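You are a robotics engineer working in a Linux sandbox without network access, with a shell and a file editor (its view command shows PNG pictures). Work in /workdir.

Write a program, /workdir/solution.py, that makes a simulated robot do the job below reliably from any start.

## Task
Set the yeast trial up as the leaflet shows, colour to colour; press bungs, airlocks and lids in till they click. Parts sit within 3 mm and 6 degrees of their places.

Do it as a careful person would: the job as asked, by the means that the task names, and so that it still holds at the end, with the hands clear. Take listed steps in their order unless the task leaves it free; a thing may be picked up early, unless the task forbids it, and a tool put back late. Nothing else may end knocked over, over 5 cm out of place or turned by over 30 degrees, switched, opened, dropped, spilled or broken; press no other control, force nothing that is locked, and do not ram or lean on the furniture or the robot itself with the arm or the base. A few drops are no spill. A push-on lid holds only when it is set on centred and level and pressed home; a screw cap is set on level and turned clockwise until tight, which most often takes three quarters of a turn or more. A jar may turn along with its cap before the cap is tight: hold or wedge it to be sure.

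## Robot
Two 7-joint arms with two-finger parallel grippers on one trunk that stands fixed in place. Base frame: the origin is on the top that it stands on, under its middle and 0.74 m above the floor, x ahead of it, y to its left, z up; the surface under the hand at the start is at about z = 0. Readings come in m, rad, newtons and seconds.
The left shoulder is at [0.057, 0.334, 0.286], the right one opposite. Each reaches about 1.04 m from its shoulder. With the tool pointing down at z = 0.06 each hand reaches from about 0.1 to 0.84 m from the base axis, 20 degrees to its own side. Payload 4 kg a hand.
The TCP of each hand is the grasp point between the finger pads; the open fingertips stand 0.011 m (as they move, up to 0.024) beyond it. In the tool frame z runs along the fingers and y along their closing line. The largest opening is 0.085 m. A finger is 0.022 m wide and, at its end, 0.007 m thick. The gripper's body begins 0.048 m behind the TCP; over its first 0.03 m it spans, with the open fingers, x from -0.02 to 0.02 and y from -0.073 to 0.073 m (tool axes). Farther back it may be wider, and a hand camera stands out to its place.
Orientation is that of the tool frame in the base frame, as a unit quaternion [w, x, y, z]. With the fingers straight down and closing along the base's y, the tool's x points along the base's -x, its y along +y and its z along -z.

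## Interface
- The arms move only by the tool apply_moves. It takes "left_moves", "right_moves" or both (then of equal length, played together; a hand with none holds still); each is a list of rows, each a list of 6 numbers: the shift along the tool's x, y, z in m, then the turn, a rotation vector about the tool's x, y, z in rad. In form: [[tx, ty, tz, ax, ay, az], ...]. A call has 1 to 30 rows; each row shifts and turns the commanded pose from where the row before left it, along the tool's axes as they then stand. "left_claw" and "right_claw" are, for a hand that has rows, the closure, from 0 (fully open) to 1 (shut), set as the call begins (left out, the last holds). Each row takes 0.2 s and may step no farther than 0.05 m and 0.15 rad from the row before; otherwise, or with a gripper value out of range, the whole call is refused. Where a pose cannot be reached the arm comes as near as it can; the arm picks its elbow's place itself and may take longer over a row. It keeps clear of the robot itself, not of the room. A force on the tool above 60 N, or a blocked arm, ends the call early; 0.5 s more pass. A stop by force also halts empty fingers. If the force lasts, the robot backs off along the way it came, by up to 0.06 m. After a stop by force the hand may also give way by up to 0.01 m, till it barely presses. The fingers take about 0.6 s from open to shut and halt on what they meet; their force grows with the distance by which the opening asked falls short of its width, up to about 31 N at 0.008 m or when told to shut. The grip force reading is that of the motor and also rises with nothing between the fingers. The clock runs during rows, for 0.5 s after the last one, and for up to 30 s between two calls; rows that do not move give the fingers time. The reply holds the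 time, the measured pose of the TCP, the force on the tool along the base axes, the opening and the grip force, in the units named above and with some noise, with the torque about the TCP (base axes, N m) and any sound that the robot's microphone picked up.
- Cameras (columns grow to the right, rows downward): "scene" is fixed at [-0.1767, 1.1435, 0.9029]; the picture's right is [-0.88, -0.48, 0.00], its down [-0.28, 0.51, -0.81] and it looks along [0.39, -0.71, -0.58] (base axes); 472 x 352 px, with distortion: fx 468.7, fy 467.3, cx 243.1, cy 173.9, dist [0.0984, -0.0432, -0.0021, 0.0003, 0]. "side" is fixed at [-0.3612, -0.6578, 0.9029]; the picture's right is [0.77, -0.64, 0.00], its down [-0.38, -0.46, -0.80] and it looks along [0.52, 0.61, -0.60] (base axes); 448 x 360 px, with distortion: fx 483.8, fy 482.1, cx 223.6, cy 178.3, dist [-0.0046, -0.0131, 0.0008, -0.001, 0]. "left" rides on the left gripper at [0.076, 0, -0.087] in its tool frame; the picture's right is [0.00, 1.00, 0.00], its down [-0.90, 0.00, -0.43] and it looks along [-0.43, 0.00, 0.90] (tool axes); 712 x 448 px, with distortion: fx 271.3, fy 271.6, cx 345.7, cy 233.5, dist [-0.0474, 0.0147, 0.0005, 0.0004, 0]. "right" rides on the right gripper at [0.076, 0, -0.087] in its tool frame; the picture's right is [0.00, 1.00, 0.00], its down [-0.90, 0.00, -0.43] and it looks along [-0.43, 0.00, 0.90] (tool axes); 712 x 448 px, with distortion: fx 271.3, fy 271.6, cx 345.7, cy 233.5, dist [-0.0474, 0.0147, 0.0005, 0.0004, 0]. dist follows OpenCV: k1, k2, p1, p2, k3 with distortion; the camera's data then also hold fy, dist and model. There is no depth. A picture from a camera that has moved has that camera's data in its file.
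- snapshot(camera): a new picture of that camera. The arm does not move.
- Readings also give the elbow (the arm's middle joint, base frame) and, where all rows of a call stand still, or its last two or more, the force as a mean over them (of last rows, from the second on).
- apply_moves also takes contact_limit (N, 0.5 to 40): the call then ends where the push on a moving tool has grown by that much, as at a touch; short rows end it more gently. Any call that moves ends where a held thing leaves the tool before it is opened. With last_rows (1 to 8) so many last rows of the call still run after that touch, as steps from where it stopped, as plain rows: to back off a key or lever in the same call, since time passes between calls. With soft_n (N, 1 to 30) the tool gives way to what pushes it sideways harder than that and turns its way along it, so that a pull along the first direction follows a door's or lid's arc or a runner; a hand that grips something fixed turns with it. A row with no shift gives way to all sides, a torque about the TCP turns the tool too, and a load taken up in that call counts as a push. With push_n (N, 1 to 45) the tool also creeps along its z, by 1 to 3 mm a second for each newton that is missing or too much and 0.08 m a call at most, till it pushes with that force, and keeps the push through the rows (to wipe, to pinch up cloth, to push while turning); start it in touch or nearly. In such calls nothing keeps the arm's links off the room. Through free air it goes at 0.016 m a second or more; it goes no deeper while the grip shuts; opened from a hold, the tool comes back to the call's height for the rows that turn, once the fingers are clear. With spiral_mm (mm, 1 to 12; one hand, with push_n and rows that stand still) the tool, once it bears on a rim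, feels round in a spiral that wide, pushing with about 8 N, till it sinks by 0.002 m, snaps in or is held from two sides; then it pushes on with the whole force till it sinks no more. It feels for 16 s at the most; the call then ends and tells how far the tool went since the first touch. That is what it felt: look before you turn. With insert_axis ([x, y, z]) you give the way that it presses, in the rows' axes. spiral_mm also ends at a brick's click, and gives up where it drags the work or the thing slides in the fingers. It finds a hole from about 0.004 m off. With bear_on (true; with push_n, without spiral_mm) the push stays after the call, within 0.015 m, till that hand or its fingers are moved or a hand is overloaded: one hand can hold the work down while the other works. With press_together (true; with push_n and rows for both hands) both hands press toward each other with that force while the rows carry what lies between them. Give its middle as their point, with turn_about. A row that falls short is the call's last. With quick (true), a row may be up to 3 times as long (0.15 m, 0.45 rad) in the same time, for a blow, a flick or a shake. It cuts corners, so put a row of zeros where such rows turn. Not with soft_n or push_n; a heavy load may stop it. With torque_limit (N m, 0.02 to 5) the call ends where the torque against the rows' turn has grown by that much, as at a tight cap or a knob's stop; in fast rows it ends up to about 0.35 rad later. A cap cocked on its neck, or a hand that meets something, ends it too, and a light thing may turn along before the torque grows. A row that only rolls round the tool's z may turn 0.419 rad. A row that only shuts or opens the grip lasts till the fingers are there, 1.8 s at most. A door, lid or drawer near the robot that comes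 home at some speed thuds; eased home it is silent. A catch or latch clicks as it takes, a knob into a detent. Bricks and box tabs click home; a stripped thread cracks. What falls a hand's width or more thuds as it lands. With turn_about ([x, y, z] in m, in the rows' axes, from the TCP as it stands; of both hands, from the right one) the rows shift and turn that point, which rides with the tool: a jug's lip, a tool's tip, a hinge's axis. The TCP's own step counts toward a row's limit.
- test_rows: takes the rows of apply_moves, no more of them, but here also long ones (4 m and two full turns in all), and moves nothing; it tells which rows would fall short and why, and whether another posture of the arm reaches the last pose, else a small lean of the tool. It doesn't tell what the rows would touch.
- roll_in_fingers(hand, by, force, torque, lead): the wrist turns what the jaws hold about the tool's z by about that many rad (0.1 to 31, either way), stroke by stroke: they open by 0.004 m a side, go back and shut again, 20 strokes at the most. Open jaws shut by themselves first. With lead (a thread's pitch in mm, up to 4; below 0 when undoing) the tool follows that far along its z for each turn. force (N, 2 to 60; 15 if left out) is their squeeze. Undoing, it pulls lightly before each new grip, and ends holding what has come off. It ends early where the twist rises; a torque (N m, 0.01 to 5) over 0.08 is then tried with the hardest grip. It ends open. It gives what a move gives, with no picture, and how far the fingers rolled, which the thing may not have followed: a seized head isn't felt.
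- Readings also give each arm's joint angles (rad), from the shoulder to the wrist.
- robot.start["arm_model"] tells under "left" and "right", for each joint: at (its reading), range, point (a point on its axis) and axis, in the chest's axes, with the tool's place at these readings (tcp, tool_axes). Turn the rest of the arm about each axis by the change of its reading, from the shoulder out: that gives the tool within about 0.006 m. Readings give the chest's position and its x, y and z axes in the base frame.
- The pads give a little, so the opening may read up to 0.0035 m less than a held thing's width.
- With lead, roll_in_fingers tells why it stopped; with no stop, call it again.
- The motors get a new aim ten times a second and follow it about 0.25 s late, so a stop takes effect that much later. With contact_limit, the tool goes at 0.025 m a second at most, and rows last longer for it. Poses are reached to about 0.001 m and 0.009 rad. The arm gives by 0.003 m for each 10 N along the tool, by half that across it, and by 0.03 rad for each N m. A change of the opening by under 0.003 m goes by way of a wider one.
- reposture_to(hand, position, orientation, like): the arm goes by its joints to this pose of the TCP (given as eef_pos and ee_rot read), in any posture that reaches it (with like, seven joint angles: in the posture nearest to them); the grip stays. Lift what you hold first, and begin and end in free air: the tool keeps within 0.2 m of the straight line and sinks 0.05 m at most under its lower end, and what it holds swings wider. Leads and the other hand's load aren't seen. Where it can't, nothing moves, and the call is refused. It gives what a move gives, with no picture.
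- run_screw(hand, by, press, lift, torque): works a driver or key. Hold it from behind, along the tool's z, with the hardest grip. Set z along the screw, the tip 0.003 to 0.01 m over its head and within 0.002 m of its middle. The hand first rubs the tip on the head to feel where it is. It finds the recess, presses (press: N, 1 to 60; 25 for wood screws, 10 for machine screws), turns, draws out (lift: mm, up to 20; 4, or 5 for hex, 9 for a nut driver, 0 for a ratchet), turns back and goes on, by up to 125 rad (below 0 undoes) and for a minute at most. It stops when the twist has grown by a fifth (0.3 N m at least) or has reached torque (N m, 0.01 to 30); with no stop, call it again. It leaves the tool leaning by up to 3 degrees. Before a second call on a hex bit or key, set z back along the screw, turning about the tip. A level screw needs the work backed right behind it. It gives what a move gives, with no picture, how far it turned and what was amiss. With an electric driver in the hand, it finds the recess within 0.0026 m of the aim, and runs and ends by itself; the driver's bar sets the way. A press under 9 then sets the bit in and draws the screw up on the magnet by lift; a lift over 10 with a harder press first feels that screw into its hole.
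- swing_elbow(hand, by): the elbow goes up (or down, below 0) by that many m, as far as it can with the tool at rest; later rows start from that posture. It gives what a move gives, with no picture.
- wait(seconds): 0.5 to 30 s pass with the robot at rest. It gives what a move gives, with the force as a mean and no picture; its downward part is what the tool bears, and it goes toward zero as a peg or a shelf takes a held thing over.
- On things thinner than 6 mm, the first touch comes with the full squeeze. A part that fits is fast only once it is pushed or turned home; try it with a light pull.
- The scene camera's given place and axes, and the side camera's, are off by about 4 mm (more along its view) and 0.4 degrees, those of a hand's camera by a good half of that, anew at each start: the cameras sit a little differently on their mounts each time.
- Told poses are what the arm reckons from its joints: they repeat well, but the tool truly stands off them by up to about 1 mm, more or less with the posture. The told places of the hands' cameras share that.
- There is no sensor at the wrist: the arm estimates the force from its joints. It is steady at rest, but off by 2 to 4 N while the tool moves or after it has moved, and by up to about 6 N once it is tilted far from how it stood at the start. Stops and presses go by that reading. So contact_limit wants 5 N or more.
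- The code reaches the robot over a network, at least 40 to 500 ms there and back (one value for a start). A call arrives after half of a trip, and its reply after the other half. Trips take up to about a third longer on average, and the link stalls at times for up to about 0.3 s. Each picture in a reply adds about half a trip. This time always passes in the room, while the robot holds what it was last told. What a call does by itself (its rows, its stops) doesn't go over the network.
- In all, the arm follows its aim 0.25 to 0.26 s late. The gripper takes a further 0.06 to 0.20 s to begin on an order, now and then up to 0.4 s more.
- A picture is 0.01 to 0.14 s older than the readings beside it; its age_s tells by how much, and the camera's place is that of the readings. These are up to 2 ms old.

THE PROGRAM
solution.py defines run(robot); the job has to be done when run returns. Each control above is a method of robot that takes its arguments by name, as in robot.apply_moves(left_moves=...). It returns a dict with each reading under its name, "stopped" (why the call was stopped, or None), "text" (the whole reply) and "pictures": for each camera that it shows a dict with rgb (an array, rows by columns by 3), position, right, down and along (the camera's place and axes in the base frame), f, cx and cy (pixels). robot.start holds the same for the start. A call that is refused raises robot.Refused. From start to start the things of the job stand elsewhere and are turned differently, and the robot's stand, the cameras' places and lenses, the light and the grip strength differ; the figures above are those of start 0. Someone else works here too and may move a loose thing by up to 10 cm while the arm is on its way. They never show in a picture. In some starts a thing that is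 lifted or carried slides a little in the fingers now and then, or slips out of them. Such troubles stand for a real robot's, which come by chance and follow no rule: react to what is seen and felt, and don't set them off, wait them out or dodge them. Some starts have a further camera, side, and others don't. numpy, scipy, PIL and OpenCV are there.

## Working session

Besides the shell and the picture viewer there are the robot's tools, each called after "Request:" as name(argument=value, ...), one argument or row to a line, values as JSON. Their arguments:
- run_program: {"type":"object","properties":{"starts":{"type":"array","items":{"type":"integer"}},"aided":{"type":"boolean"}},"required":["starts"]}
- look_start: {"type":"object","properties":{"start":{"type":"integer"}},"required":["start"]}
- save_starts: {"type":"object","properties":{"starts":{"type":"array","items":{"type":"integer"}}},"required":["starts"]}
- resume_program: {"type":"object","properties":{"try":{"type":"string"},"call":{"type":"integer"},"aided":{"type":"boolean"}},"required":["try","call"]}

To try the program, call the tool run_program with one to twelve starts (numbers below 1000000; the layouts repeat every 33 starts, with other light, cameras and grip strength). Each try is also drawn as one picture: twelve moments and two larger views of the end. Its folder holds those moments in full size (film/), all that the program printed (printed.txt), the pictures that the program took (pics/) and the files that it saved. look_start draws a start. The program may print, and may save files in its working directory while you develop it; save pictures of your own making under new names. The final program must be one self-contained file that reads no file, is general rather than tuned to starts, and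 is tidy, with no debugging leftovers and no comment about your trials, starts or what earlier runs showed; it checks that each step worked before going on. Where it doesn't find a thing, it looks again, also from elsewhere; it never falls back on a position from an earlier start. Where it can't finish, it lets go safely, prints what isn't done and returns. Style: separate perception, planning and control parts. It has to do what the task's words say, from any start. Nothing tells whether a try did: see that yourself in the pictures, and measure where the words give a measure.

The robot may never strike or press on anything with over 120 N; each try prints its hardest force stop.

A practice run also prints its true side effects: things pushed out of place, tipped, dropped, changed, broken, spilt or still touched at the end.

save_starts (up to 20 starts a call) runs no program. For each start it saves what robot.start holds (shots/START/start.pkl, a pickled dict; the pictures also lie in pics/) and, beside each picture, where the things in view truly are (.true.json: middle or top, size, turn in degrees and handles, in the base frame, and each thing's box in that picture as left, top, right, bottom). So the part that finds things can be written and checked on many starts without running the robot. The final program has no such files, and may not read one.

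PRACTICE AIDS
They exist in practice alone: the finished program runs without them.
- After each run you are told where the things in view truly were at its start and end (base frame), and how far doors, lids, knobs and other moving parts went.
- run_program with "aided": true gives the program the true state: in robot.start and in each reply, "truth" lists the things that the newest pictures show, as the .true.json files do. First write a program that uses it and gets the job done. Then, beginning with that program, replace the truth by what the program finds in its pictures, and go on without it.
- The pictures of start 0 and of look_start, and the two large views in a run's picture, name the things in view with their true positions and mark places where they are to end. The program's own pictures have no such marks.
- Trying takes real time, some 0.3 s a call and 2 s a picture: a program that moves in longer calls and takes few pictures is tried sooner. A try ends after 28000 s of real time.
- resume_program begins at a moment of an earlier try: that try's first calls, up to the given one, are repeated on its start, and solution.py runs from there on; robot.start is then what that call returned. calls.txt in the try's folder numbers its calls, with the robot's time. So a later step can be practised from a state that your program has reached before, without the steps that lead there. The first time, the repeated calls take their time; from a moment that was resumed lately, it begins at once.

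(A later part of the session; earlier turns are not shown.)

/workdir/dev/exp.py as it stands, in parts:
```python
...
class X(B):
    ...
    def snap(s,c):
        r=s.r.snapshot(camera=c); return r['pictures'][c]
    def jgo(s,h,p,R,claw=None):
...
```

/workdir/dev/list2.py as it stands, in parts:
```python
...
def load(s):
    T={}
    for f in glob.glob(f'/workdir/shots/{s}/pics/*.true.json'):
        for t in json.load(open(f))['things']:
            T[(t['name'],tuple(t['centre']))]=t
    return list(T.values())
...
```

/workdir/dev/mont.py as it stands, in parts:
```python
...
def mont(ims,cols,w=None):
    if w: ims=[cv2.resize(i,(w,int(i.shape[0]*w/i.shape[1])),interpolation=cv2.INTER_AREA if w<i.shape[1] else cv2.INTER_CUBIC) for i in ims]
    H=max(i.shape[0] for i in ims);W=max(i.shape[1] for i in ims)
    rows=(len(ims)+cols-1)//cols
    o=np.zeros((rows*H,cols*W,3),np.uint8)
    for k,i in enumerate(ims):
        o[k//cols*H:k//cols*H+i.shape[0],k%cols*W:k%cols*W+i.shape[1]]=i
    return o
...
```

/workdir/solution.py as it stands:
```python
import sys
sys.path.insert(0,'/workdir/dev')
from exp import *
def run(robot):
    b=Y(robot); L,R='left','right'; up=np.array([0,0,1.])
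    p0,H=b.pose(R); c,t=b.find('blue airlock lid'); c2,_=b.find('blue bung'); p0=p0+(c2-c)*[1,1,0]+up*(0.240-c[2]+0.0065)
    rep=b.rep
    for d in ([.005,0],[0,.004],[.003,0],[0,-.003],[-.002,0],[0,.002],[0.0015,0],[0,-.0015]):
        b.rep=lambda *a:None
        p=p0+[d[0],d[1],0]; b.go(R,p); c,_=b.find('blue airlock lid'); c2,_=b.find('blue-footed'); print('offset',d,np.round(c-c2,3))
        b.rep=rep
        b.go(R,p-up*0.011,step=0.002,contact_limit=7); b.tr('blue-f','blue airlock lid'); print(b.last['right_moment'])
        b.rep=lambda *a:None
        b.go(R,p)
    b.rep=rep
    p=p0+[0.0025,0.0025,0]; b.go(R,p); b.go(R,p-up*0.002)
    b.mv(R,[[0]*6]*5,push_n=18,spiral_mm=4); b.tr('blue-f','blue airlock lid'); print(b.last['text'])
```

```bash
cd /workdir; python3 - <<'E'
import pickle,numpy as np
P=[]
for s in range(33):
    st=pickle.load(open(f'shots/{s}/start.pkl','rb'))
    print(s,st['left_eef_pos'],st['right_eef_pos'],st['chest position'],np.round(st['left_joint angles'],1),np.round(st['right_joint angles'],1))
E
```

```text
0 [0.4138, 0.6275, 0.2941] [0.3755, 0.0256, 0.3097] [-0.0001, 0.0, 0.2856] [-0.6  0.4  0.2  1.4 -0.1  1.3 -2.4] [ 0.9  0.4  0.   1.3 -0.   1.4  2.3]
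1 [0.4169, 0.3485, 0.3004] [0.374, -0.0397, 0.3285] [0.0001, -0.0, 0.2856] [ 2.1 -0.8  1.3  1.8  0.8  1.7  2.3] [ 0.7  0.3 -0.1  1.5  0.   1.4  2.4]
2 [0.4494, 0.0989, 0.3088] [0.4016, -0.2247, 0.3638] [0.0, -0.0001, 0.2858] [ 0.2  0.4 -0.4  1.4  0.2  1.4  2.5] [-0.7  0.3 -1.3  1.5  0.3  1.5  2.5]
3 [0.4852, 0.51, 0.3006] [0.3763, 0.0012, 0.3085] [0.0, 0.0001, 0.2857] [ 0.1  0.4  0.8  1.4 -0.3  1.4 -2.5] [ 0.8  0.4 -0.1  1.4  0.   1.4  2.3]
4 [0.5297, 0.423, 0.2813] [0.3755, -0.0157, 0.3347] [-0.0001, -0.0002, 0.2858] [ 0.3  0.5  0.8  1.4 -0.4  1.4 -2.6] [ 0.8  0.3  0.   1.4 -0.   1.4  2.4]
5 [0.4469, 0.4716, 0.3526] [0.3759, 0.0095, 0.3704] [-0.0001, 0.0, 0.2857] [ 0.2  0.3  0.7  1.5 -0.2  1.5 -2.6] [ 0.8  0.4  0.   1.2 -0.   1.6  2.3]
6 [0.4485, 0.4855, 0.3287] [0.3759, 0.0152, 0.3607] [-0.0001, -0.0001, 0.2859] [ 0.3  0.3  0.9  1.5 -0.3  1.4 -2.5] [ 0.8  0.4  0.   1.2 -0.   1.5  2.3]
7 [0.4186, 0.5021, 0.3292] [0.374, 0.0313, 0.3442] [0.0001, -0.0, 0.2859] [-0.   0.2  0.5  1.6 -0.1  1.4 -2.6] [ 0.9  0.4  0.1  1.2 -0.   1.5  2.3]
8 [0.4036, 0.4143, 0.3041] [0.3752, 0.0286, 0.3288] [0.0002, 0.0001, 0.2858] [ 0.5  0.2  0.9  1.8 -0.1  1.3 -2.7] [ 0.9  0.4  0.   1.3 -0.   1.5  2.3]
9 [0.4021, 0.2237, 0.3442] [0.367, -0.083, 0.3606] [0.0001, -0.0001, 0.2859] [-0.7  0.5 -1.5  1.6  0.5  1.5  2.3] [ 0.5  0.2 -0.3  1.5  0.1  1.5  2.4]
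10 [0.4589, 0.4634, 0.3071] [0.3743, 0.0383, 0.3162] [-0.0001, 0.0001, 0.286] [ 0.4  0.4  1.   1.6 -0.3  1.4 -2.5] [ 0.9  0.4 -0.   1.3  0.   1.4  2.3]
11 [0.4674, 0.2765, 0.2634] [0.5026, -0.2066, 0.2672] [-0.0, 0.0001, 0.2858] [-0.7  0.6 -1.4  1.6  0.6  1.4  2.4] [-0.3  0.6 -1.   1.5  0.5  1.4  2.4]
12 [0.3571, 0.2911, 0.3598] [0.4564, -0.0559, 0.363] [0.0, 0.0, 0.2857] [ 1.9 -0.5  1.2  1.7  0.4  1.6  2.4] [ 0.4  0.4 -0.3  1.2  0.1  1.6  2.4]
13 [0.4498, 0.3878, 0.3556] [0.3749, -0.035, 0.3614] [0.0, -0.0, 0.2856] [ 0.6  0.3  1.1  1.5 -0.2  1.5 -2.7] [ 0.8  0.3  0.   1.3 -0.   1.5  2.4]
14 [0.4438, 0.313, 0.3412] [0.3715, -0.0592, 0.3392] [0.0, 0.0001, 0.2857] [-0.8  0.4 -1.3  1.5  0.4  1.5  2.6] [ 0.6  0.3 -0.2  1.5  0.1  1.4  2.4]
15 [0.4575, 0.5974, 0.2741] [0.3751, 0.0306, 0.3642] [0.0001, 0.0001, 0.2858] [-0.3  0.4  0.4  1.4 -0.2  1.3 -2.4] [ 0.9  0.4  0.1  1.2 -0.   1.6  2.3]
16 [0.4391, 0.3198, 0.2694] [0.3746, -0.0371, 0.3291] [0.0, 0.0001, 0.2858] [ 1.   0.5  1.4  1.8 -0.5  1.3 -2.6] [ 0.7  0.3 -0.1  1.4  0.   1.4  2.4]
17 [0.4387, 0.1388, 0.2771] [0.4934, -0.2279, 0.3077] [-0.0001, -0.0001, 0.2859] [-0.1  0.4 -0.8  1.6  0.3  1.3  2.4] [-0.5  0.6 -1.2  1.4  0.6  1.5  2.4]
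18 [0.4122, 0.452, 0.3246] [0.3729, -0.0514, 0.29] [0.0001, 0.0, 0.2856] [ 0.6  0.2  1.1  1.7 -0.2  1.4 -2.5] [ 0.6  0.3 -0.2  1.6  0.   1.3  2.4]
19 [0.4555, 0.4162, 0.3276] [0.3749, -0.0311, 0.3033] [0.0, -0.0001, 0.2857] [ 0.5  0.3  1.   1.6 -0.3  1.4 -2.6] [ 0.7  0.3 -0.1  1.5  0.   1.3  2.4]
20 [0.4372, 0.5898, 0.3238] [0.3719, 0.0538, 0.3412] [0.0001, -0.0001, 0.2859] [-0.2  0.4  0.6  1.4 -0.2  1.4 -2.3] [ 0.9  0.4  0.1  1.2 -0.   1.5  2.3]
21 [0.418, 0.4587, 0.3264] [0.3712, 0.0607, 0.2759] [-0.0, -0.0002, 0.2856] [ 0.1  0.2  0.5  1.6 -0.1  1.4 -2.7] [ 0.9  0.5  0.   1.3 -0.   1.3  2.3]
22 [0.5199, 0.4403, 0.308] [0.3752, -0.0285, 0.2997] [-0.0001, 0.0, 0.286] [ 0.3  0.5  0.9  1.4 -0.4  1.5 -2.6] [ 0.7  0.3 -0.1  1.5  0.   1.3  2.4]
23 [0.4993, 0.5866, 0.2728] [0.3735, 0.0445, 0.327] [0.0001, 0.0001, 0.2858] [-0.2  0.5  0.6  1.3 -0.3  1.4 -2.4] [ 0.9  0.4 -0.   1.2  0.   1.5  2.3]
24 [0.4047, 0.4406, 0.3043] [0.3758, 0.0097, 0.2994] [-0.0, 0.0, 0.2857] [ 0.8  0.4  1.5  1.7 -0.4  1.4 -2.3] [ 0.8  0.4 -0.   1.4  0.   1.4  2.3]
25 [0.4289, 0.4572, 0.277] [0.373, 0.0476, 0.2858] [0.0001, 0.0, 0.2857] [ 0.3  0.3  0.9  1.7 -0.2  1.2 -2.5] [ 0.9  0.4  0.1  1.3 -0.   1.4  2.3]
26 [0.4335, 0.6056, 0.3237] [0.3743, 0.0345, 0.2617] [-0.0001, -0.0001, 0.2857] [-0.3  0.4  0.5  1.4 -0.2  1.4 -2.3] [ 0.9  0.4 -0.   1.4  0.   1.3  2.3]
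27 [0.3986, 0.4831, 0.3381] [0.3745, 0.033, 0.3015] [-0.0001, 0.0001, 0.2858] [ 0.1  0.2  0.6  1.6 -0.1  1.4 -2.6] [ 0.9  0.4  0.1  1.3 -0.   1.4  2.3]
28 [0.3824, 0.4973, 0.3216] [0.3756, 0.0135, 0.3336] [0.0001, -0.0001, 0.2859] [ 0.1  0.1  0.6  1.7 -0.1  1.3 -2.6] [ 0.9  0.4  0.   1.3 -0.   1.5  2.3]
29 [0.5181, 0.3922, 0.288] [0.3754, -0.008, 0.3463] [0.0, 0.0001, 0.2858] [ 0.5  0.6  1.1  1.5 -0.5  1.4 -2.5] [ 0.8  0.3  0.   1.3 -0.   1.5  2.4]
30 [0.4418, 0.6158, 0.3214] [0.3765, 0.0122, 0.2712] [0.0001, -0.0001, 0.2856] [-0.4  0.4  0.5  1.3 -0.2  1.5 -2.3] [ 0.8  0.4 -0.   1.5  0.   1.3  2.3]
31 [0.4071, 0.4769, 0.3708] [0.3718, 0.0576, 0.2402] [0.0001, -0.0001, 0.286] [ 0.2  0.2  0.7  1.5 -0.1  1.5 -2.6] [ 0.9  0.5 -0.   1.4  0.   1.2  2.2]
32 [0.3477, 0.5255, 0.371] [0.376, 0.0145, 0.2865] [0.0002, -0.0001, 0.2858] [-0.2  0.1  0.4  1.6 -0.   1.5 -2.5] [ 0.8  0.4 -0.   1.4  0.   1.3  2.3]
```

```bash
mkdir -p /workdir/src && cd /workdir/src && cat > a_geometry.py <<'E'
"""Set up the yeast trial: bottles, bungs, airlocks, bells and lids, colour to colour.

The file has five parts: geometry and the model of the workplace, perception,
planning, control, and the job itself.  Lengths are in metres and poses are
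4 x 4 matrices in the base frame.  A part's frame has its origin at the end that
points down in the finished trial, and its z axis points to the other end.
"""
import heapq
import itertools
from dataclasses import dataclass, field

import cv2
import numpy as np
from scipy.spatial.transform import Rotation

# =============================================================================
# Geometry
# =============================================================================

X, Y, Z = np.eye(3)
HANDS = ("left", "right")


def norm(v):
    return np.linalg.norm(v, axis=-1)


def unit(v):
    v = np.asarray(v, float)
    return v / np.maximum(norm(v), 1e-12)[..., None]


def dot(a, b):
    return np.sum(a * b, axis=-1)


def heading(angle):
    return np.stack([np.cos(angle), np.sin(angle), np.zeros_like(angle)], axis=-1)


def frame(origin, z=Z, x=None):
    """Pose(s) with this origin and z axis, and an x axis as near to x as can be."""
    z = unit(z)
    if x is None:
        x = np.where(np.abs(z[..., :1]) < 0.9, X, Y)
    origin, z, x = np.broadcast_arrays(np.asarray(origin, float), z, x)
    x = unit(x - z * dot(x, z)[..., None])
    pose = np.zeros(origin.shape[:-1] + (4, 4))
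    pose[..., :3, :] = np.stack([x, np.cross(z, x), z, origin], axis=-1)
    pose[..., 3, 3] = 1
    return pose


def invert(pose):
    return np.linalg.inv(pose)


def transform(pose, points):
    return points @ np.swapaxes(pose[..., :3, :3], -1, -2) + pose[..., None, :3, 3]


def shifted(pose, by):
    """The pose moved along the base axes."""
    out = np.array(pose)
    out[..., :3, 3] += by
    return out


def backed(pose, distance):
    """The pose drawn back along its own z axis."""
    return shifted(pose, -distance * pose[..., :3, 2])


def turned(pose, by, about):
    """The pose turned by a rotation vector about a point, both in the base frame."""
    rotation = Rotation.from_rotvec(by).as_matrix()
    out = np.array(pose)
    out[:3, :3] = rotation @ pose[:3, :3]
    out[:3, 3] = about + rotation @ (pose[:3, 3] - about)
    return out


def spins(count):
    """Evenly spaced turns about the z axis."""
    return frame(np.zeros(3), Z, heading(np.arange(count) * 2 * np.pi / count))


def rotation_vector(r):
    v = 0.5 * np.stack([r[..., 2, 1] - r[..., 1, 2], r[..., 0, 2] - r[..., 2, 0],
                        r[..., 1, 0] - r[..., 0, 1]], axis=-1)
    return unit(v) * np.arctan2(norm(v), 0.5 * (np.trace(r, axis1=-2, axis2=-1) - 1))[..., None]


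def separation(a, b):
    """Distance and angle between two poses."""
    turn = np.swapaxes(a[..., :3, :3], -1, -2) @ b[..., :3, :3]
    return norm(a[..., :3, 3] - b[..., :3, 3]), norm(rotation_vector(turn))


def angle_between(a, b):
    return np.arctan2(norm(np.cross(a, b)), dot(a, b))


def line(a, b, step, turn=0.14):
    """Poses on the straight way from a (left out) to b."""
    distance, angle = separation(a, b)
    count = int(max(1, np.ceil(distance / step), np.ceil(angle / turn)))
    share = np.arange(1, count + 1)[:, None] / count
    spin = Rotation.from_matrix(a[:3, :3].T @ b[:3, :3]).as_rotvec()
    poses = np.tile(a, (count, 1, 1))
    poses[:, :3, :3] = a[:3, :3] @ Rotation.from_rotvec(share * spin).as_matrix()
    poses[:, :3, 3] += share * (b[:3, 3] - a[:3, 3])
    return poses


@dataclass
class Solid:
    """A box, or a cylinder along its z axis, given by its middle and half sizes."""
    pose: np.ndarray
    half: tuple
    round: bool = False

    @classmethod
    def box(cls, pose, low, high):
        low, high = np.array(low), np.array(high)
        return cls(pose @ frame((low + high) / 2), tuple((high - low) / 2))

    @classmethod
    def rod(cls, a, b, radius):
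        a, b = np.asarray(a, float), np.asarray(b, float)
        return cls(frame((a + b) / 2, b - a), (radius, radius, norm(b - a) / 2), True)

    def distance(self, points):
        local = np.abs((points - self.pose[:3, 3]) @ self.pose[:3, :3])
        if self.round:
            local[..., 0] = local[..., 1] = np.hypot(local[..., 0], local[..., 1])
        over = (local - self.half)[..., int(self.round):]
        return norm(np.maximum(over, 0)) + np.minimum(over.max(axis=-1), 0)


def clearance(centres, radii, solids, enough=0.03):
    """Smallest gap between each set of spheres (..., k, 3) and the solids."""
    points = centres.reshape(-1, 3)
    radii = np.broadcast_to(radii, centres.shape[:-1]).ravel()
    gaps = np.full(len(points), enough)
    squares = dot(points, points)
    for solid in solids if len(points) else ():
        middle = solid.pose[:3, 3]
        reach = norm(np.array(solid.half)) + enough + radii
        near = np.flatnonzero(squares - 2 * points @ middle + middle @ middle < reach ** 2)
        if len(near):
            gaps[near] = np.minimum(gaps[near], solid.distance(points[near]) - radii[near])
    return gaps.reshape(centres.shape[:-1]).min(axis=-1)


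E
cat > c1_kinematics.py <<'E'
# =============================================================================
# Planning
# =============================================================================

FULL_OPENING = 0.085
CAMERA_IN_TOOL = np.array([0.076, 0.0, -0.087])


def fingertip_reach(opening):
    """How far the fingertips stand beyond the TCP; the fingers close on an arc."""
    return np.sqrt(0.05715 ** 2 - (opening / 2 - 0.0051) ** 2) - 0.0322


def gripper_spheres(opening):
    """Spheres (x, y, z, radius) in the tool frame: of the fingers, and of the rest."""
    side, tip = opening / 2, fingertip_reach(opening)
    finger = [(x, side + y, tip, 0) for x in (-0.011, -0.004, 0.004, 0.011) for y in (0, 0.007)]
    finger += [(x, side + 0.013, tip - 0.007, 0) for x in (-0.011, 0, 0.011)]
    finger += [(x, side + 0.007, tip - back, 0.007)
               for x in (-0.005, 0.005) for back in (0.014, 0.025, 0.036)]
    finger += [(0, side + 0.016, tip - back, 0.016) for back in (0.053, 0.068)]
    body = [(0, y, z, 0.022) for y in (-0.054, -0.027, 0, 0.027, 0.054) for z in (-0.069, -0.09)]
    body += [(0, 0, -0.115, 0.042), (0, 0, -0.15, 0.046), (0, 0, -0.19, 0.05), (0, 0, -0.23, 0.05)]
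    body += [(0.082, 0, -0.1, 0.026), (0.05, 0, -0.118, 0.022), (-0.037, 0, -0.1, 0.026),
             (0.05, -0.022, -0.175, 0.036), (0.05, 0.022, -0.175, 0.036)]
    finger = np.array(finger)
    return np.vstack([finger, finger * [1, -1, 1, 1]]), np.array(body)


class Arm:
    """Kinematics of one arm.  The methods work on whole batches of postures."""

    LINK_RADIUS = 0.06

    def __init__(self, start, hand):
        model = start["arm_model"][hand]
        chest = np.array(start["chest axes"], float)
        origin = np.array(start["chest position"])
        self.zero = np.array(model["at"])
        self.low, self.high = np.array(model["range"]).T
        self.points = np.array(model["point"]) @ chest + origin
        self.axes = unit(np.array(model["axis"]) @ chest)
        tool_axes = np.array(model["tool_axes"]) @ chest
        self.tool = frame(np.array(model["tcp"]) @ chest + origin, tool_axes[2], tool_axes[0])
        self.skews = np.array([np.cross(np.eye(3), axis) for axis in self.axes])
        self.foot = self.points[0] * [1, 1, 0]
        self.rest = np.array([0, 0.35, 0, 1.5, 0, 1.3, 0])

    def forward(self, q):
        """Tool poses, and a point on each joint's axis with that axis."""
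        change = np.atleast_2d(q) - self.zero
        sin, cos = np.sin(change)[..., None, None], np.cos(change)[..., None, None]
        turns = np.eye(3) + sin * self.skews + (1 - cos) * (self.skews @ self.skews)
        pose = np.tile(np.eye(4), (len(change), 1, 1))
        points, axes = np.empty((2, len(change), 7, 3))
        for i in range(7):
            points[:, i] = pose[:, :3, :3] @ self.points[i] + pose[:, :3, 3]
            axes[:, i] = pose[:, :3, :3] @ self.axes[i]
            pose[:, :3, :3] = pose[:, :3, :3] @ turns[:, i]
            pose[:, :3, 3] = points[:, i] - pose[:, :3, :3] @ self.points[i]
        return pose @ self.tool, points, axes

    def solve(self, q, goals, rounds=6, any_roll=False):
        """Postures near q for these poses, by least joint motion, and which were reached."""
        q = np.array(np.broadcast_to(q, (len(goals), 7)))
        for i in range(rounds + 1):
            pose, points, axes = self.forward(q)
            if any_roll:
                turn = np.cross(pose[:, :3, 2], goals[:, :3, 2])
                turn = unit(turn) * angle_between(pose[:, :3, 2], goals[:, :3, 2])[:, None]
            else:
                turn = rotation_vector(goals[:, :3, :3] @ np.swapaxes(pose[:, :3, :3], 1, 2))
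            error = np.hstack([goals[:, :3, 3] - pose[:, :3, 3], turn])
            if i == rounds or np.all(np.abs(error) < 2e-4):
                break
            rates = np.concatenate([np.cross(axes, pose[:, None, :3, 3] - points), axes], axis=2)
            square = np.swapaxes(rates, 1, 2) @ rates + 0.02 ** 2 * np.eye(6)
            step = (rates @ np.linalg.solve(square, error[..., None]))[..., 0]
            q += step * np.minimum(1, 0.4 / (np.abs(step).max(axis=1, keepdims=True) + 1e-9))
            q[:, :6] = np.clip(q[:, :6], self.low[:6], self.high[:6])
        if any_roll:
            roll = np.arctan2(dot(np.cross(pose[:, :3, 0], goals[:, :3, 0]), axes[:, 6]),
                              dot(pose[:, :3, 0], goals[:, :3, 0]))
            q[:, 6] = (q[:, 6] + roll + np.pi) % (2 * np.pi) - np.pi
        return q, (norm(error) < 0.002) & (self.room(q) > 0.04)

    def posture(self, goals):
        """The elbow-up postures for these poses, and which were reached."""
        return self.solve(self.rest, goals, rounds=20, any_roll=True)

    def follow(self, q, poses):
        """The postures that one arm passes as it tracks the poses, or None where it can't."""
        postures = []
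        for pose in poses:
            q, reached = self.solve(q, pose[None])
            if not reached[0]:
                return None
            postures.append(q[0])
        return np.array(postures)

    def room(self, q):
        """How far the nearest joint is from its limit; a stretched elbow counts as one."""
        return np.minimum(np.minimum(q - self.low, self.high - q).min(axis=-1), q[..., 3] - 0.25)

    def link_centres(self, points):
        """Centres of spheres along the upper arm, the forearm and the wrist."""
        spans = ((1, 3, (0.45, 0.63, 0.82)), (3, 5, (0, 0.2, 0.4, 0.6, 0.8)), (5, 6, (0, 0.35)))
        return np.stack([points[:, a] + share * (points[:, b] - points[:, a])
                         for a, b, shares in spans for share in shares], axis=1)

    def column(self):
        return Solid.rod(self.foot, self.foot + 0.34 * Z, 0.052)

    def solids(self, q):
        """The arm with its hand, as an obstacle."""
        (pose,), (points,), _ = self.forward(q)
        tcp, along = pose[:3, 3], pose[:3, 2]
        links = [Solid.rod(points[a] - 0.05 * unit(points[b] - points[a]),
                           points[b] + 0.05 * unit(points[b] - points[a]), self.LINK_RADIUS)
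                 for a, b in ((1, 3), (3, 5))]
        return links + [Solid.rod(points[5], tcp - 0.1 * along, self.LINK_RADIUS),
                        Solid.box(pose, (-0.06, -0.078, -0.21), (0.105, 0.078, -0.045)),
                        Solid.box(pose, (-0.02, -0.075, -0.05), (0.02, 0.075, 0.026))]


E
cd /workdir; cat > dev/t1.py <<'E'
import pickle,time
exec(open('src/a_geometry.py').read()+open('src/c1_kinematics.py').read())
np.set_printoptions(precision=3,suppress=True,linewidth=150)
st=pickle.load(open('shots/1/start.pkl','rb'))
for h in HANDS:
    a=Arm(st,h); print(a.forward(np.array(st[h+'_joint angles']))[0][0],st[h+'_eef_pos'])
    print(a.forward(a.rest)[0][0], a.forward(a.rest)[1][0])
    rng=np.random.default_rng(0)
    P=rng.uniform([.05,-.6,.03],[.6,.6,.3],(1000,3)); G=frame(P,-Z+rng.normal(0,.4,(1000,3))*[1,1,0],heading(rng.uniform(0,7,1000)))
    t=time.time(); q,ok=a.posture(G); print(time.time()-t,ok.mean())
    q2,ok2=a.solve(a.rest,G,60,True); print(ok2.mean(), np.percentile(q[ok],[0,5,50,95,100],axis=0))
    print(np.max(separation(a.forward(q[ok])[0],G[ok]),axis=1))
E
python3 dev/t1.py
```

```text
[[-1.    -0.001  0.001  0.417]
 [-0.001  1.     0.     0.349]
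 [-0.001  0.    -1.     0.3  ]
 [ 0.     0.     0.     1.   ]] [0.4169, 0.3485, 0.3004]
[[ 1.    -0.    -0.008  0.504]
 [-0.    -1.    -0.     0.329]
 [-0.008  0.    -1.     0.285]
 [ 0.     0.     0.     1.   ]] [[0.06  0.33  0.157]
 [0.06  0.335 0.286]
 [0.132 0.342 0.483]
 [0.204 0.335 0.681]
 [0.405 0.329 0.623]
 [0.507 0.329 0.594]
 [0.505 0.329 0.427]]
0.06920599937438965 0.616
0.616 [[-1.476 -1.577 -1.125  0.297 -1.419 -0.427 -2.995]
 [-0.748 -0.16  -0.602  0.718 -0.615  0.247 -2.781]
 [ 0.518  0.606 -0.125  1.746  0.038  1.071 -0.302]
 [ 1.407  1.074  0.414  2.389  0.763  1.717  2.61 ]
 [ 1.649  1.389  1.993  2.489  1.817  1.978  3.011]]
[0. 0.]
[[-1.    -0.002  0.     0.373]
 [-0.002  1.     0.001 -0.04 ]
 [-0.     0.001 -1.     0.328]
 [ 0.     0.     0.     1.   ]] [0.374, -0.0397, 0.3285]
[[ 1.     0.    -0.009  0.504]
 [ 0.    -1.    -0.    -0.329]
 [-0.009  0.    -1.     0.285]
 [ 0.     0.     0.     1.   ]] [[ 0.06  -0.33   0.157]
 [ 0.06  -0.335  0.286]
 [ 0.132 -0.342  0.483]
 [ 0.204 -0.335  0.681]
 [ 0.405 -0.329  0.623]
 [ 0.507 -0.329  0.594]
 [ 0.505 -0.329  0.427]]
0.0910646915435791 0.643
0.643 [[-1.455 -1.368 -2.696  0.32  -1.184 -0.882 -3.005]
 [-0.714 -0.155 -0.645  0.648 -0.691  0.238 -2.645]
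 [ 0.478  0.578 -0.11   1.748  0.053  1.077  0.12 ]
 [ 1.411  1.094  0.393  2.424  0.738  1.699  2.625]
 [ 2.085  1.419  1.874  2.49   1.678  1.989  3.005]]
[0. 0.]
```

```bash
cd /workdir/src && cat > d_control.py <<'E'
# =============================================================================
# Control
# =============================================================================


class Setback(Exception):
    """A step did not go as planned; the caller looks again and tries anew."""


class Body:
    """The robot's controls in terms of poses in the base frame."""

    MAX_ROWS = 30

    def __init__(self, robot):
        self.robot = robot
        self.readings = robot.start
        self.aim = {hand: self.pose(hand) for hand in HANDS}
        self.sounds = []

    def pose(self, hand):
        w, x, y, z = self.readings[hand + "_ee_rot"]
        pose = frame(self.readings[hand + "_eef_pos"])
        pose[:3, :3] = Rotation.from_quat([x, y, z, w]).as_matrix()
        return pose

    def joints(self, hand):
        return np.array(self.readings[hand + "_joint angles"])

    def opening(self, hand):
        return self.readings[hand + "_gripper_width"]

    def force(self, hand):
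        return np.array(self.readings[hand + "_wrist_force"])

    def picture(self, hand):
        return self.robot.snapshot(camera=hand)["pictures"][hand]

    def _take(self, reply):
        self.readings = reply
        for text in reply["text"].splitlines():
            if text.startswith("heard:"):
                self.sounds += [word.strip() for word in text[len("heard:"):].split(",")]

    def track(self, hand, poses, opening=None, touch=None):
        """Run through the poses, one row each.  Tells whether the last one was reached."""
        options = {}
        if opening is not None:
            options[hand + "_claw"] = float(np.clip(1 - opening / FULL_OPENING, 0, 1))
        if touch is not None:
            options["contact_limit"] = touch
        for first in range(0, len(poses), self.MAX_ROWS):
            part = np.array([self.aim[hand], *poses[first:first + self.MAX_ROWS]])
            steps = invert(part[:-1]) @ part[1:]
            rows = np.hstack([steps[:, :3, 3], rotation_vector(steps[:, :3, :3])])
            self._take(self.robot.apply_moves(**{hand + "_moves": rows.tolist()}, **options))
            distance, angle = separation(self.pose(hand), part[-1])
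            if self.readings["stopped"] or distance > 0.012 or angle > 0.06:
                self.aim[hand] = self.pose(hand)
                return False
            self.aim[hand] = part[-1]
        return True

    def move(self, hand, goal, step=0.04, opening=None, touch=None):
        return self.track(hand, line(self.aim[hand], goal, step), opening, touch)

    def shift(self, hand, by, step=0.04, touch=None):
        return self.move(hand, shifted(self.aim[hand], by), step, touch=touch)

    def correct(self, hand, goal, step=0.02, touch=None):
        """Move by what separates the measured pose from the goal, which cancels sag."""
        return self.move(hand, goal @ invert(self.pose(hand)) @ self.aim[hand], step, touch=touch)

    def grip(self, hand, opening):
        self.track(hand, [self.aim[hand]], opening)
        return self.opening(hand)

    def reposture(self, hand, pose, q):
        x, y, z, w = Rotation.from_matrix(pose[:3, :3]).as_quat()
        try:
            self._take(self.robot.reposture_to(hand=hand, position=pose[:3, 3].tolist(),
                                               orientation=[w, x, y, z], like=q.tolist()))
        except self.robot.Refused:
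            return False
        arrived = not self.readings["stopped"] and separation(self.pose(hand), pose)[0] < 0.01
        self.aim[hand] = pose if arrived else self.pose(hand)
        return arrived


E
cd /workdir; cat > dev/survey0.py <<'E'
import time,json,pickle
exec(open('/workdir/src/a_geometry.py').read()+open('/workdir/src/c1_kinematics.py').read()+open('/workdir/src/d_control.py').read())
np.set_printoptions(precision=3,suppress=True,linewidth=150)
def view_pose(eye,look,yaw):
    u=heading(np.array(yaw)); z=unit(np.array(look)-eye); z=unit(z+0.12*u)
    T=frame(eye,z,u); return shifted(T,-T[:3,:3]@CAMERA_IN_TOOL)
def run(robot):
    t0=time.time(); print('wall',t0)
    b=Body(robot); A={h:Arm(robot.start,h) for h in HANDS}; log=[]
    def go(h,T,rp=False):
        a=A[h]; (q,),(ok,)=a.posture(T[None]); q0=b.joints(h)
        if not ok: print('no ik',T[:3,3]); return False
        P=a.forward(np.linspace(q0,q,60))[0]; d,an=separation(P[:-1],P[1:]); n=int(np.ceil(max(d.max()/.045,an.max()/.14)*59))
        P=a.forward(np.linspace(q0,q,n+1)[1:])[0]; P[-1]=T
        Q=a.follow(q0,P); t=time.time()
        if Q is None or np.abs(Q[-1]-q).max()>.7:
            r=b.reposture(h,T,q); print('rp',r,q0,q,b.joints(h),round(time.time()-t,1),b.readings['text'][:0])
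        else:
            r=b.track(h,P); print('rows',n,r,Q[-1]-q,b.joints(h)-Q[-1],round(time.time()-t,1))
        if not r: print(b.readings['text'])
        return r
    def snap(h):
        r=robot.snapshot(camera=h); p=dict(r['pictures'][h]); p['rgb']=cv2.imencode('.png',p['rgb'])[1]
        log.append(dict(hand=h,pic=p,truth=r.get('truth'),tool=b.pose(h),joints={k:b.joints(k) for k in HANDS},width=b.opening(h)))
    park={h:frame([.36,s*.62,.36],-Z,heading(np.array(s*np.pi/2))) for h,s in(('left',1),('right',-1))}
    go('left',park['left'])
    for h,s,L in(('right',-1,[(.24,.12),(.42,.0),(.22,-.14),(.44,-.28),(.24,-.42),(.44,-.56),(.3,-.7)]),('left',1,[(.44,.72),(.26,.58),(.46,.45),(.24,.32),(.43,.18)])):
        for x,y in L:
            if go(h,view_pose([x,y,.39],[x,y,0],s*np.pi/2)): snap(h)
        if h=='right': go(h,park[h])
    pickle.dump(dict(views=log,start={k:v for k,v in robot.start.items() if k!='pictures'}),open('survey.pkl','wb'))
    print('wall end',time.time(),time.time()-t0,b.readings['time_s'])
E
cp dev/survey0.py solution.py
```

```text
(no output)
```

Request:
run_program(
  starts=[0,1,2,3],
  aided=true,
)

```text
start 0: the program ran to its end; ended at 45 s after 26 calls; force stops 0; side effects: none; picture: runs/010_start0/film.png
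truly, at the start (base frame, m): red-labelled trial bottle middle [0.604, 0.453, 0.028], turned 91.0 degrees; airlock bell middle [0.328, 0.272, 0.03], turned 174.0 degrees; yellow-labelled trial bottle middle [0.41, 0.395, 0.08], turned 154.0 degrees; airlock bell middle [0.244, 0.133, 0.03], turned 8.0 degrees; blue-labelled trial bottle middle [0.258, 0.283, 0.08], turned 103.0 degrees; airlock bell middle [0.482, -0.252, 0.03], turned -56.0 degrees; red bung middle [0.289, 0.494, 0.027], turned -143.0 degrees; red-footed airlock middle [0.311, 0.124, 0.028], turned 5.0 degrees; red airlock lid middle [0.165, -0.165, 0.014], turned -152.0 degrees; yellow bung middle [0.489, 0.13, 0.027], turned -39.0 degrees; yellow-footed airlock middle [0.528, -0.202, 0.044], turned 95.0 degrees; yellow airlock lid middle [0.268, 0.017, 0.019], turned 57.0 degrees; blue bung middle [0.243, 0.379, 0.027], turned 23.0 degrees; blue-footed airlock middle [0.235, -0.102, 0.028], turned 175.0 degrees; blue airlock lid middle [0.168, -0.041, 0.015], turned 128.0 degrees; bottle holder middle [0.4, 0.13, 0.031], turned -90.0 degrees
truly, at the end (base frame, m): red-labelled trial bottle middle [0.604, 0.453, 0.028], turned 91.0 degrees; airlock bell middle [0.328, 0.272, 0.03], turned 174.0 degrees; yellow-labelled trial bottle middle [0.41, 0.395, 0.08], turned 154.0 degrees; airlock bell middle [0.244, 0.133, 0.03], turned 8.0 degrees; blue-labelled trial bottle middle [0.258, 0.283, 0.08], turned 103.0 degrees; airlock bell middle [0.482, -0.252, 0.03], turned -56.0 degrees; red bung middle [0.289, 0.494, 0.027], turned -143.0 degrees; red-footed airlock middle [0.311, 0.124, 0.028], turned 5.0 degrees; red airlock lid middle [0.165, -0.165, 0.014], turned -152.0 degrees; yellow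 bung middle [0.489, 0.13, 0.027], turned -39.0 degrees; yellow-footed airlock middle [0.528, -0.202, 0.044], turned 95.0 degrees; yellow airlock lid middle [0.268, 0.017, 0.019], turned 57.0 degrees; blue bung middle [0.243, 0.379, 0.027], turned 23.0 degrees; blue-footed airlock middle [0.235, -0.102, 0.028], turned 175.0 degrees; blue airlock lid middle [0.168, -0.041, 0.015], turned 128.0 degrees; yeast trial leaflet middle [0.633, 0.137, 0.233], turned -91.0 degrees
truly, parts that move: door lever turns from 0 (shut) to 40 (open) degrees: -0 at the start, -0 to -0 on the way, -0 at the end
wall 1798022196.7528422
rows 12 True [-0.249  0.005 -0.335 -0.01   0.082 -0.002 -0.082] [ 0.028 -0.003  0.041  0.003 -0.014 -0.001  0.012] 2.6
rp True [ 0.862  0.403  0.031  1.337 -0.012  1.4    2.311] [ 1.115  0.71  -0.332  0.908  0.237  1.67  -2.944] [ 1.127  0.705 -0.309  0.911  0.227  1.665 -2.939] 13.6 
rows 5 True [-0.056  0.012 -0.124 -0.004  0.071  0.01  -0.047] [ 0.004 -0.     0.001  0.004  0.004 -0.004 -0.003] 2.1
rows 7 True [ 0.052 -0.004  0.059  0.001 -0.007 -0.001  0.008] [-0.007 -0.    -0.01  -0.    -0.001 -0.001 -0.001] 1.9
rows 7 True [-0.065  0.004 -0.086 -0.002  0.022  0.003 -0.024] [ 0.004  0.003  0.009 -0.003 -0.007  0.003  0.008] 1.7
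rows 6 True [ 0.046 -0.001  0.031  0.001  0.009  0.002 -0.019] [ 0.007 -0.001  0.006  0.002  0.001 -0.003  0.002] 2.2
rows 7 True [ 0.141  0.001  0.18   0.005 -0.046 -0.003  0.048] [-0.014 -0.002 -0.023  0.001  0.005 -0.002 -0.01 ] 2.6
rows 5 True [ 0.091  0.002  0.106  0.003 -0.018 -0.001  0.02 ] [ 0.007  0.002  0.007  0.    -0.003 -0.002 -0.   ] 2.0
rows 3 True [ 0.117  0.005  0.159  0.005 -0.039  0.003  0.04 ] [ 0.003 -0.002 -0.001  0.005  0.004 -0.006 -0.006] 1.7
rows 3 True [-0.152  0.003 -0.234 -0.007  0.103  0.006 -0.085] [-0.023  0.004 -0.036 -0.006  0.014  0.008 -0.013] 1.2
rows 6 True [-0.369  0.013 -0.322 -0.009 -0.046 -0.007  0.064] [ 0.029 -0.003  0.022  0.003  0.005  0.001 -0.009] 1.8
rows 7 True [-0.29   0.022 -0.374 -0.01   0.098  0.016 -0.1  ] [-0.001  0.001 -0.004  0.001  0.003 -0.    -0.005] 1.7
rows 7 True [-0.397 -0.025 -0.294 -0.008 -0.065 -0.004  0.13 ] [ 0.027 -0.004  0.014  0.004  0.005 -0.001 -0.012] 2.1
rows 6 True [-0.317  0.06  -0.481 -0.012  0.178  0.038 -0.17 ] [ 0.007 -0.002  0.01  -0.003 -0.004  0.004  0.003] 2.2
wall end 1798022255.5397596 58.78691792488098 45.2

start 1: the program ran to its end; ended at 51 s after 26 calls; force stops 0; side effects: none; picture: runs/010_start1/film.png
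truly, at the start (base frame, m): red-labelled trial bottle middle [0.488, 0.268, 0.068], turned 103.0 degrees; airlock bell middle [0.476, -0.523, 0.018], turned -33.0 degrees; yellow-labelled trial bottle middle [0.256, 0.133, 0.08], turned 82.0 degrees; airlock bell middle [0.275, -0.371, 0.03], turned 47.0 degrees; blue-labelled trial bottle middle [0.168, 0.102, 0.08], turned 105.0 degrees; airlock bell middle [0.439, -0.317, 0.03], turned -28.0 degrees; red bung middle [0.27, 0.015, 0.027], turned 9.0 degrees; red-footed airlock middle [0.344, -0.354, 0.028], turned -128.0 degrees; red airlock lid middle [0.231, -0.201, 0.019], turned 52.0 degrees; yellow bung middle [0.283, 0.273, 0.027], turned -99.0 degrees; yellow-footed airlock middle [0.197, -0.141, 0.028], turned 23.0 degrees; yellow airlock lid middle [0.433, -0.417, 0.019], turned -53.0 degrees; blue bung middle [0.39, 0.35, 0.015], turned 123.0 degrees; blue-footed airlock middle [0.209, -0.528, 0.028], turned 170.0 degrees; blue airlock lid middle [0.171, -0.293, 0.019], turned 50.0 degrees; yeast trial leaflet middle [0.584, -0.127, 0.233], turned -88.0 degrees
truly, at the end (base frame, m): red-labelled trial bottle middle [0.488, 0.268, 0.068], turned 103.0 degrees; airlock bell middle [0.476, -0.523, 0.018], turned -33.0 degrees; yellow-labelled trial bottle middle [0.256, 0.133, 0.08], turned 82.0 degrees; airlock bell middle [0.275, -0.371, 0.03], turned 47.0 degrees; blue-labelled trial bottle middle [0.168, 0.102, 0.08], turned 105.0 degrees; airlock bell middle [0.439, -0.317, 0.03], turned -28.0 degrees; red bung middle [0.27, 0.015, 0.027], turned 9.0 degrees; red-footed airlock middle [0.344, -0.354, 0.028], turned -128.0 degrees; red airlock lid middle [0.231, -0.201, 0.019], turned 52.0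 degrees; yellow bung middle [0.283, 0.273, 0.027], turned -99.0 degrees; yellow-footed airlock middle [0.197, -0.141, 0.028], turned 23.0 degrees; yellow airlock lid middle [0.433, -0.417, 0.019], turned -53.0 degrees; blue bung middle [0.39, 0.35, 0.015], turned 123.0 degrees; blue-footed airlock middle [0.209, -0.528, 0.028], turned 170.0 degrees; blue airlock lid middle [0.171, -0.293, 0.019], turned 50.0 degrees; yeast trial leaflet middle [0.584, -0.127, 0.233], turned -88.0 degrees
truly, parts that move: door lever turns from 0 (shut) to 40 (open) degrees: -0 at the start, -0 to -0 on the way, -0 at the end
wall 1798022196.9507587
rp True [ 2.082 -0.817  1.264  1.763  0.773  1.656  2.279] [-0.591  0.248  0.243  1.405 -0.059  1.496 -0.739] [-0.579  0.246  0.26   1.408 -0.063  1.494 -0.737] 8.4 
rp True [ 0.658  0.286 -0.117  1.452  0.033  1.405  2.368] [ 1.115  0.709 -0.333  0.908  0.238  1.669 -2.945] [ 1.119  0.71  -0.319  0.902  0.227  1.672 -2.934] 14.5 
rows 5 True [-0.06   0.013 -0.132 -0.004  0.076  0.01  -0.05 ] [-0.005  0.    -0.001 -0.002 -0.004  0.     0.01 ] 1.6
rows 7 True [ 0.044 -0.003  0.05   0.001 -0.006 -0.001  0.007] [ 0.024 -0.006  0.033  0.005 -0.005 -0.006  0.011] 1.9
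rows 7 True [-0.039  0.002 -0.051 -0.001  0.013  0.002 -0.014] [-0.041  0.005 -0.045 -0.007  0.007  0.007 -0.006] 1.9
rows 6 True [ 0.024 -0.     0.016  0.001  0.005  0.001 -0.01 ] [ 0.007 -0.004  0.003  0.006  0.002 -0.004 -0.007] 2.0
rows 7 True [ 0.125  0.001  0.16   0.005 -0.041 -0.003  0.042] [-0.016  0.002 -0.021 -0.004  0.006  0.003 -0.005] 2.0
rows 5 True [ 0.073  0.001  0.086  0.003 -0.014 -0.     0.016] [ 0.011  0.002  0.006 -0.     0.002 -0.001 -0.004] 2.3
rows 3 True [ 0.102  0.004  0.138  0.004 -0.034  0.003  0.035] [ 0.006 -0.    -0.001 -0.001  0.002 -0.002 -0.007] 1.3
rows 3 True [ 0.041  0.002  0.064  0.002 -0.028 -0.     0.024] [ 0.006  0.007  0.007 -0.008 -0.002  0.009 -0.001] 1.3
rows 6 True [-0.025  0.001 -0.022 -0.001 -0.003 -0.001  0.005] [-0.    -0.007  0.     0.006 -0.    -0.005 -0.005] 1.8
rows 7 True [-0.058  0.002 -0.074 -0.002  0.018  0.002 -0.019] [ 0.01  -0.002  0.016  0.001 -0.003 -0.003  0.008] 1.9
rows 7 True [-0.085 -0.003 -0.065 -0.002 -0.013 -0.001  0.026] [-0.007  0.    -0.004 -0.002 -0.005  0.002  0.003] 2.1
rows 6 True [-0.155  0.02  -0.227 -0.006  0.079  0.013 -0.076] [ 0.016  0.009  0.019 -0.015 -0.006  0.012  0.   ] 1.7
wall end 1798022258.5495884 61.598830461502075 51.0

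start 2: the program ran to its end; ended at 50 s after 28 calls; force stops 0; side effects: none; picture: runs/010_start2/film.png
truly, at the start (base frame, m): red-labelled trial bottle middle [0.399, 0.118, 0.08], turned 18.0 degrees; airlock bell middle [0.268, -0.289, 0.03], turned 103.0 degrees; yellow-labelled trial bottle middle [0.407, 0.225, 0.08], turned -100.0 degrees; airlock bell middle [0.472, -0.232, 0.03], turned 104.0 degrees; blue-labelled trial bottle middle [0.315, 0.344, 0.028], turned 179.0 degrees; airlock bell middle [0.2, -0.341, 0.03], turned -16.0 degrees; red bung middle [0.261, -0.102, 0.027], turned 131.0 degrees; red-footed airlock middle [0.197, -0.588, 0.028], turned 120.0 degrees; red airlock lid middle [0.286, -0.428, 0.019], turned 46.0 degrees; yellow bung middle [0.298, 0.001, 0.027], turned -99.0 degrees; yellow-footed airlock middle [0.316, -0.5, 0.028], turned 46.0 degrees; yellow airlock lid middle [0.481, -0.592, 0.019], turned -162.0 degrees; blue bung middle [0.24, 0.167, 0.027], turned -28.0 degrees; blue-footed airlock middle [0.177, -0.423, 0.028], turned 66.0 degrees; blue airlock lid middle [0.401, -0.652, 0.007], turned -7.0 degrees; yeast trial leaflet middle [0.637, -0.17, 0.233], turned -90.0 degrees
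truly, at the end (base frame, m): red-labelled trial bottle middle [0.399, 0.118, 0.08], turned 18.0 degrees; airlock bell middle [0.268, -0.289, 0.03], turned 103.0 degrees; yellow-labelled trial bottle middle [0.407, 0.225, 0.08], turned -100.0 degrees; airlock bell middle [0.472, -0.232, 0.03], turned 104.0 degrees; blue-labelled trial bottle middle [0.315, 0.344, 0.028], turned 179.0 degrees; airlock bell middle [0.2, -0.341, 0.03], turned -16.0 degrees; red bung middle [0.261, -0.102, 0.027], turned 131.0 degrees; red-footed airlock middle [0.197, -0.588, 0.028], turned 120.0 degrees; red airlock lid middle [0.286, -0.428, 0.019], turned 46.0 degrees; yellow bung middle [0.298, 0.001, 0.027], turned -99.0 degrees; yellow-footed airlock middle [0.316, -0.5, 0.028], turned 46.0 degrees; yellow airlock lid middle [0.481, -0.592, 0.019], turned -162.0 degrees; blue bung middle [0.24, 0.167, 0.027], turned -28.0 degrees; blue-footed airlock middle [0.177, -0.423, 0.028], turned 66.0 degrees; blue airlock lid middle [0.401, -0.652, 0.007], turned -7.0 degrees; yeast trial leaflet middle [0.637, -0.17, 0.233], turned -90.0 degrees
truly, parts that move: door turns from 0 (shut) to 100 (open) degrees: 0 at the start, 0 to 0 on the way, 0 at the end
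wall 1798022197.4753704
rows 34 True [ 0.344  0.033  0.482  0.012 -0.126  0.017  0.131] [-0.001 -0.007 -0.005  0.005  0.002 -0.005 -0.006] 9.0
rows 35 True [ 0.12  -0.023  0.288  0.007 -0.174 -0.015  0.105] [ 0.009  0.002  0.016 -0.004 -0.005  0.004 -0.001] 8.3
rows 5 True [ 0.078 -0.009  0.166  0.005 -0.093 -0.008  0.062] [-0.012  0.002 -0.02  -0.008  0.009  0.007 -0.008] 1.7
rows 7 True [ 0.303 -0.018  0.336  0.009 -0.034 -0.003  0.043] [ 0.01  -0.003  0.008  0.002 -0.    -0.003 -0.004] 2.0
rows 7 True [ 0.173 -0.004  0.226  0.007 -0.057 -0.006  0.061] [-0.005  0.    -0.014 -0.002  0.007  0.001 -0.011] 2.4
rows 6 True [ 0.337 -0.015  0.228  0.006  0.069  0.02  -0.136] [-0.017  0.002 -0.015 -0.001 -0.004  0.     0.007] 2.3
rows 7 True [ 0.336  0.014  0.435  0.012 -0.115 -0.004  0.121] [-0.033 -0.006 -0.047 -0.001  0.014  0.001 -0.012] 2.7
rows 5 True [ 0.273  0.011  0.323  0.008 -0.057 -0.     0.066] [ 0.    -0.004 -0.001  0.    -0.001  0.004  0.003] 1.8
rows 3 True [ 0.267  0.02   0.369  0.01  -0.094  0.011  0.098] [ 0.029  0.003  0.041 -0.    -0.011  0.004  0.012] 2.0
rows 3 True [ 0.314  0.047  0.507  0.013 -0.236  0.02   0.2  ] [-0.004  0.003 -0.004 -0.005  0.004  0.007 -0.001] 1.3
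rows 6 True [ 0.44  -0.04   0.369  0.009  0.074  0.015 -0.098] [-0.038 -0.005 -0.039  0.008  0.001 -0.007 -0.002] 1.8
rows 6 True [ 0.255  0.003  0.326  0.009 -0.081 -0.006  0.086] [-0.012 -0.001 -0.012 -0.001  0.005  0.001 -0.007] 2.3
rows 7 True [ 0.285 -0.     0.22   0.006  0.043  0.007 -0.082] [ 0.017  0.004  0.013 -0.005  0.002  0.006 -0.008] 2.8
rows 6 True [ 0.1   -0.006  0.143  0.004 -0.048 -0.005  0.046] [-0.009  0.006 -0.012 -0.008  0.004  0.006 -0.008] 2.1
wall end 1798022260.6613498 63.18598008155823 49.9

start 3: the program ran to its end; ended at 53 s after 26 calls; force stops 0; side effects: none; picture: runs/010_start3/film.png
truly, at the start (base frame, m): red-labelled trial bottle middle [0.241, -0.018, 0.08], turned 160.0 degrees; airlock bell middle [0.138, -0.053, 0.03], turned -19.0 degrees; yellow-labelled trial bottle middle [0.549, 0.378, 0.028], turned -91.0 degrees; airlock bell middle [0.266, -0.384, 0.03], turned 93.0 degrees; blue-labelled trial bottle middle [0.157, 0.07, 0.08], turned 121.0 degrees; airlock bell middle [0.4, -0.467, 0.018], turned -90.0 degrees; red bung middle [0.375, 0.445, 0.015], turned 75.0 degrees; red-footed airlock middle [0.3, -0.458, 0.044], turned -58.0 degrees; red airlock lid middle [0.341, -0.379, 0.019], turned -42.0 degrees; yellow bung middle [0.489, 0.302, 0.015], turned 74.0 degrees; yellow-footed airlock middle [0.191, -0.248, 0.028], turned 66.0 degrees; yellow airlock lid middle [0.117, -0.152, 0.015], turned -164.0 degrees; blue bung middle [0.354, 0.35, 0.027], turned -61.0 degrees; blue-footed airlock middle [0.194, -0.163, 0.028], turned 45.0 degrees; blue airlock lid middle [0.151, -0.447, 0.019], turned 123.0 degrees; yeast trial leaflet middle [0.583, -0.032, 0.233], turned -91.0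 degrees
truly, at the end (base frame, m): red-labelled trial bottle middle [0.241, -0.018, 0.08], turned 160.0 degrees; airlock bell middle [0.138, -0.053, 0.03], turned -19.0 degrees; yellow-labelled trial bottle middle [0.549, 0.378, 0.028], turned -91.0 degrees; airlock bell middle [0.266, -0.384, 0.03], turned 93.0 degrees; blue-labelled trial bottle middle [0.157, 0.07, 0.08], turned 121.0 degrees; airlock bell middle [0.4, -0.467, 0.018], turned -90.0 degrees; red bung middle [0.375, 0.445, 0.015], turned 75.0 degrees; red-footed airlock middle [0.3, -0.458, 0.044], turned -58.0 degrees; red airlock lid middle [0.341, -0.379, 0.019], turned -42.0 degrees; yellow bung middle [0.489, 0.302, 0.015], turned 74.0 degrees; yellow-footed airlock middle [0.191, -0.248, 0.028], turned 66.0 degrees; yellow airlock lid middle [0.117, -0.152, 0.015], turned -164.0 degrees; blue bung middle [0.354, 0.35, 0.027], turned -61.0 degrees; blue-footed airlock middle [0.194, -0.163, 0.028], turned 45.0 degrees; blue airlock lid middle [0.151, -0.447, 0.019], turned 123.0 degrees; yeast trial leaflet middle [0.583, -0.032, 0.233], turned -91.0 degrees
truly, parts that move: door lever turns from 0 (shut) to 40 (open) degrees: -0 at the start, -0 to -0 on the way, -0 at the end
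wall 1798022194.1990077
rows 12 True [ 0.191  0.011  0.261  0.007 -0.065  0.006  0.067] [ 0.    -0.002  0.002  0.003  0.    -0.005  0.003] 2.6
rp True [ 0.756  0.365 -0.073  1.403  0.024  1.372  2.313] [ 1.115  0.709 -0.332  0.908  0.237  1.669 -2.944] [ 1.127  0.703 -0.298  0.913  0.216  1.662 -2.934] 13.6 
rows 5 True [-0.051  0.01  -0.111 -0.003  0.064  0.008 -0.042] [ 0.    -0.002 -0.001  0.002  0.001 -0.004 -0.004] 2.3
rows 7 True [ 0.062 -0.005  0.07   0.002 -0.008 -0.001  0.01 ] [-0.     0.006 -0.    -0.004 -0.     0.002 -0.003] 2.7
rows 7 True [-0.051  0.003 -0.067 -0.002  0.018  0.002 -0.019] [ 0.005  0.     0.008 -0.    -0.006 -0.001  0.007] 2.5
rows 6 True [ 0.064 -0.001  0.044  0.001  0.013  0.003 -0.026] [-0.03   0.004 -0.025 -0.002 -0.003  0.001  0.013] 2.5
rows 7 True [ 0.124  0.001  0.159  0.005 -0.041 -0.003  0.042] [-0.015 -0.004 -0.019  0.004  0.001 -0.002 -0.004] 2.6
rows 5 True [ 0.076  0.001  0.089  0.003 -0.015 -0.     0.017] [ 0.006  0.001  0.008  0.003 -0.004 -0.001  0.003] 2.2
rows 3 True [ 0.105  0.004  0.143  0.004 -0.035  0.003  0.036] [-0.001  0.001  0.    -0.002 -0.002  0.004  0.001] 1.8
rows 3 True [ 0.193  0.019  0.304  0.008 -0.137  0.006  0.115] [-0.     0.006  0.    -0.008 -0.001  0.009 -0.001] 1.3
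rows 6 True [ 0.217 -0.015  0.185  0.005  0.033  0.006 -0.044] [-0.018 -0.001 -0.014  0.002 -0.004 -0.003  0.007] 2.0
rows 6 True [ 0.11  -0.001  0.14   0.004 -0.034 -0.003  0.036] [-0.003 -0.002  0.003  0.002 -0.002 -0.002  0.006] 2.4
rows 7 True [ 0.113  0.002  0.087  0.002  0.017  0.002 -0.033] [-0.025 -0.001 -0.019 -0.001 -0.005 -0.001  0.012] 2.5
rows 6 True [-0.041  0.004 -0.06  -0.002  0.02   0.003 -0.02 ] [ 0.002  0.     0.004  0.     0.002 -0.    -0.002] 2.4
wall end 1798022257.0321424 62.83313488960266 52.7
```

```bash
cd /workdir; cat > dev/data.py <<'E'
import pickle,glob,cv2,numpy as np
def views(run):
    d=pickle.load(open(glob.glob(f'/workdir/runs/{run}/survey.pkl')[0],'rb'))
    for v in d['views']: v['pic']['rgb']=cv2.imdecode(v['pic']['rgb'],1)
    return d
E
python3 - <<'E'
import sys; sys.path.insert(0,'dev')
from data import *; from mont import mont
d=views('010_start3')
cv2.imwrite('dev/a.png',mont([v['pic']['rgb'][:,:,::-1] for v in d['views']],3,600))
E
```

```text
(no output)
```

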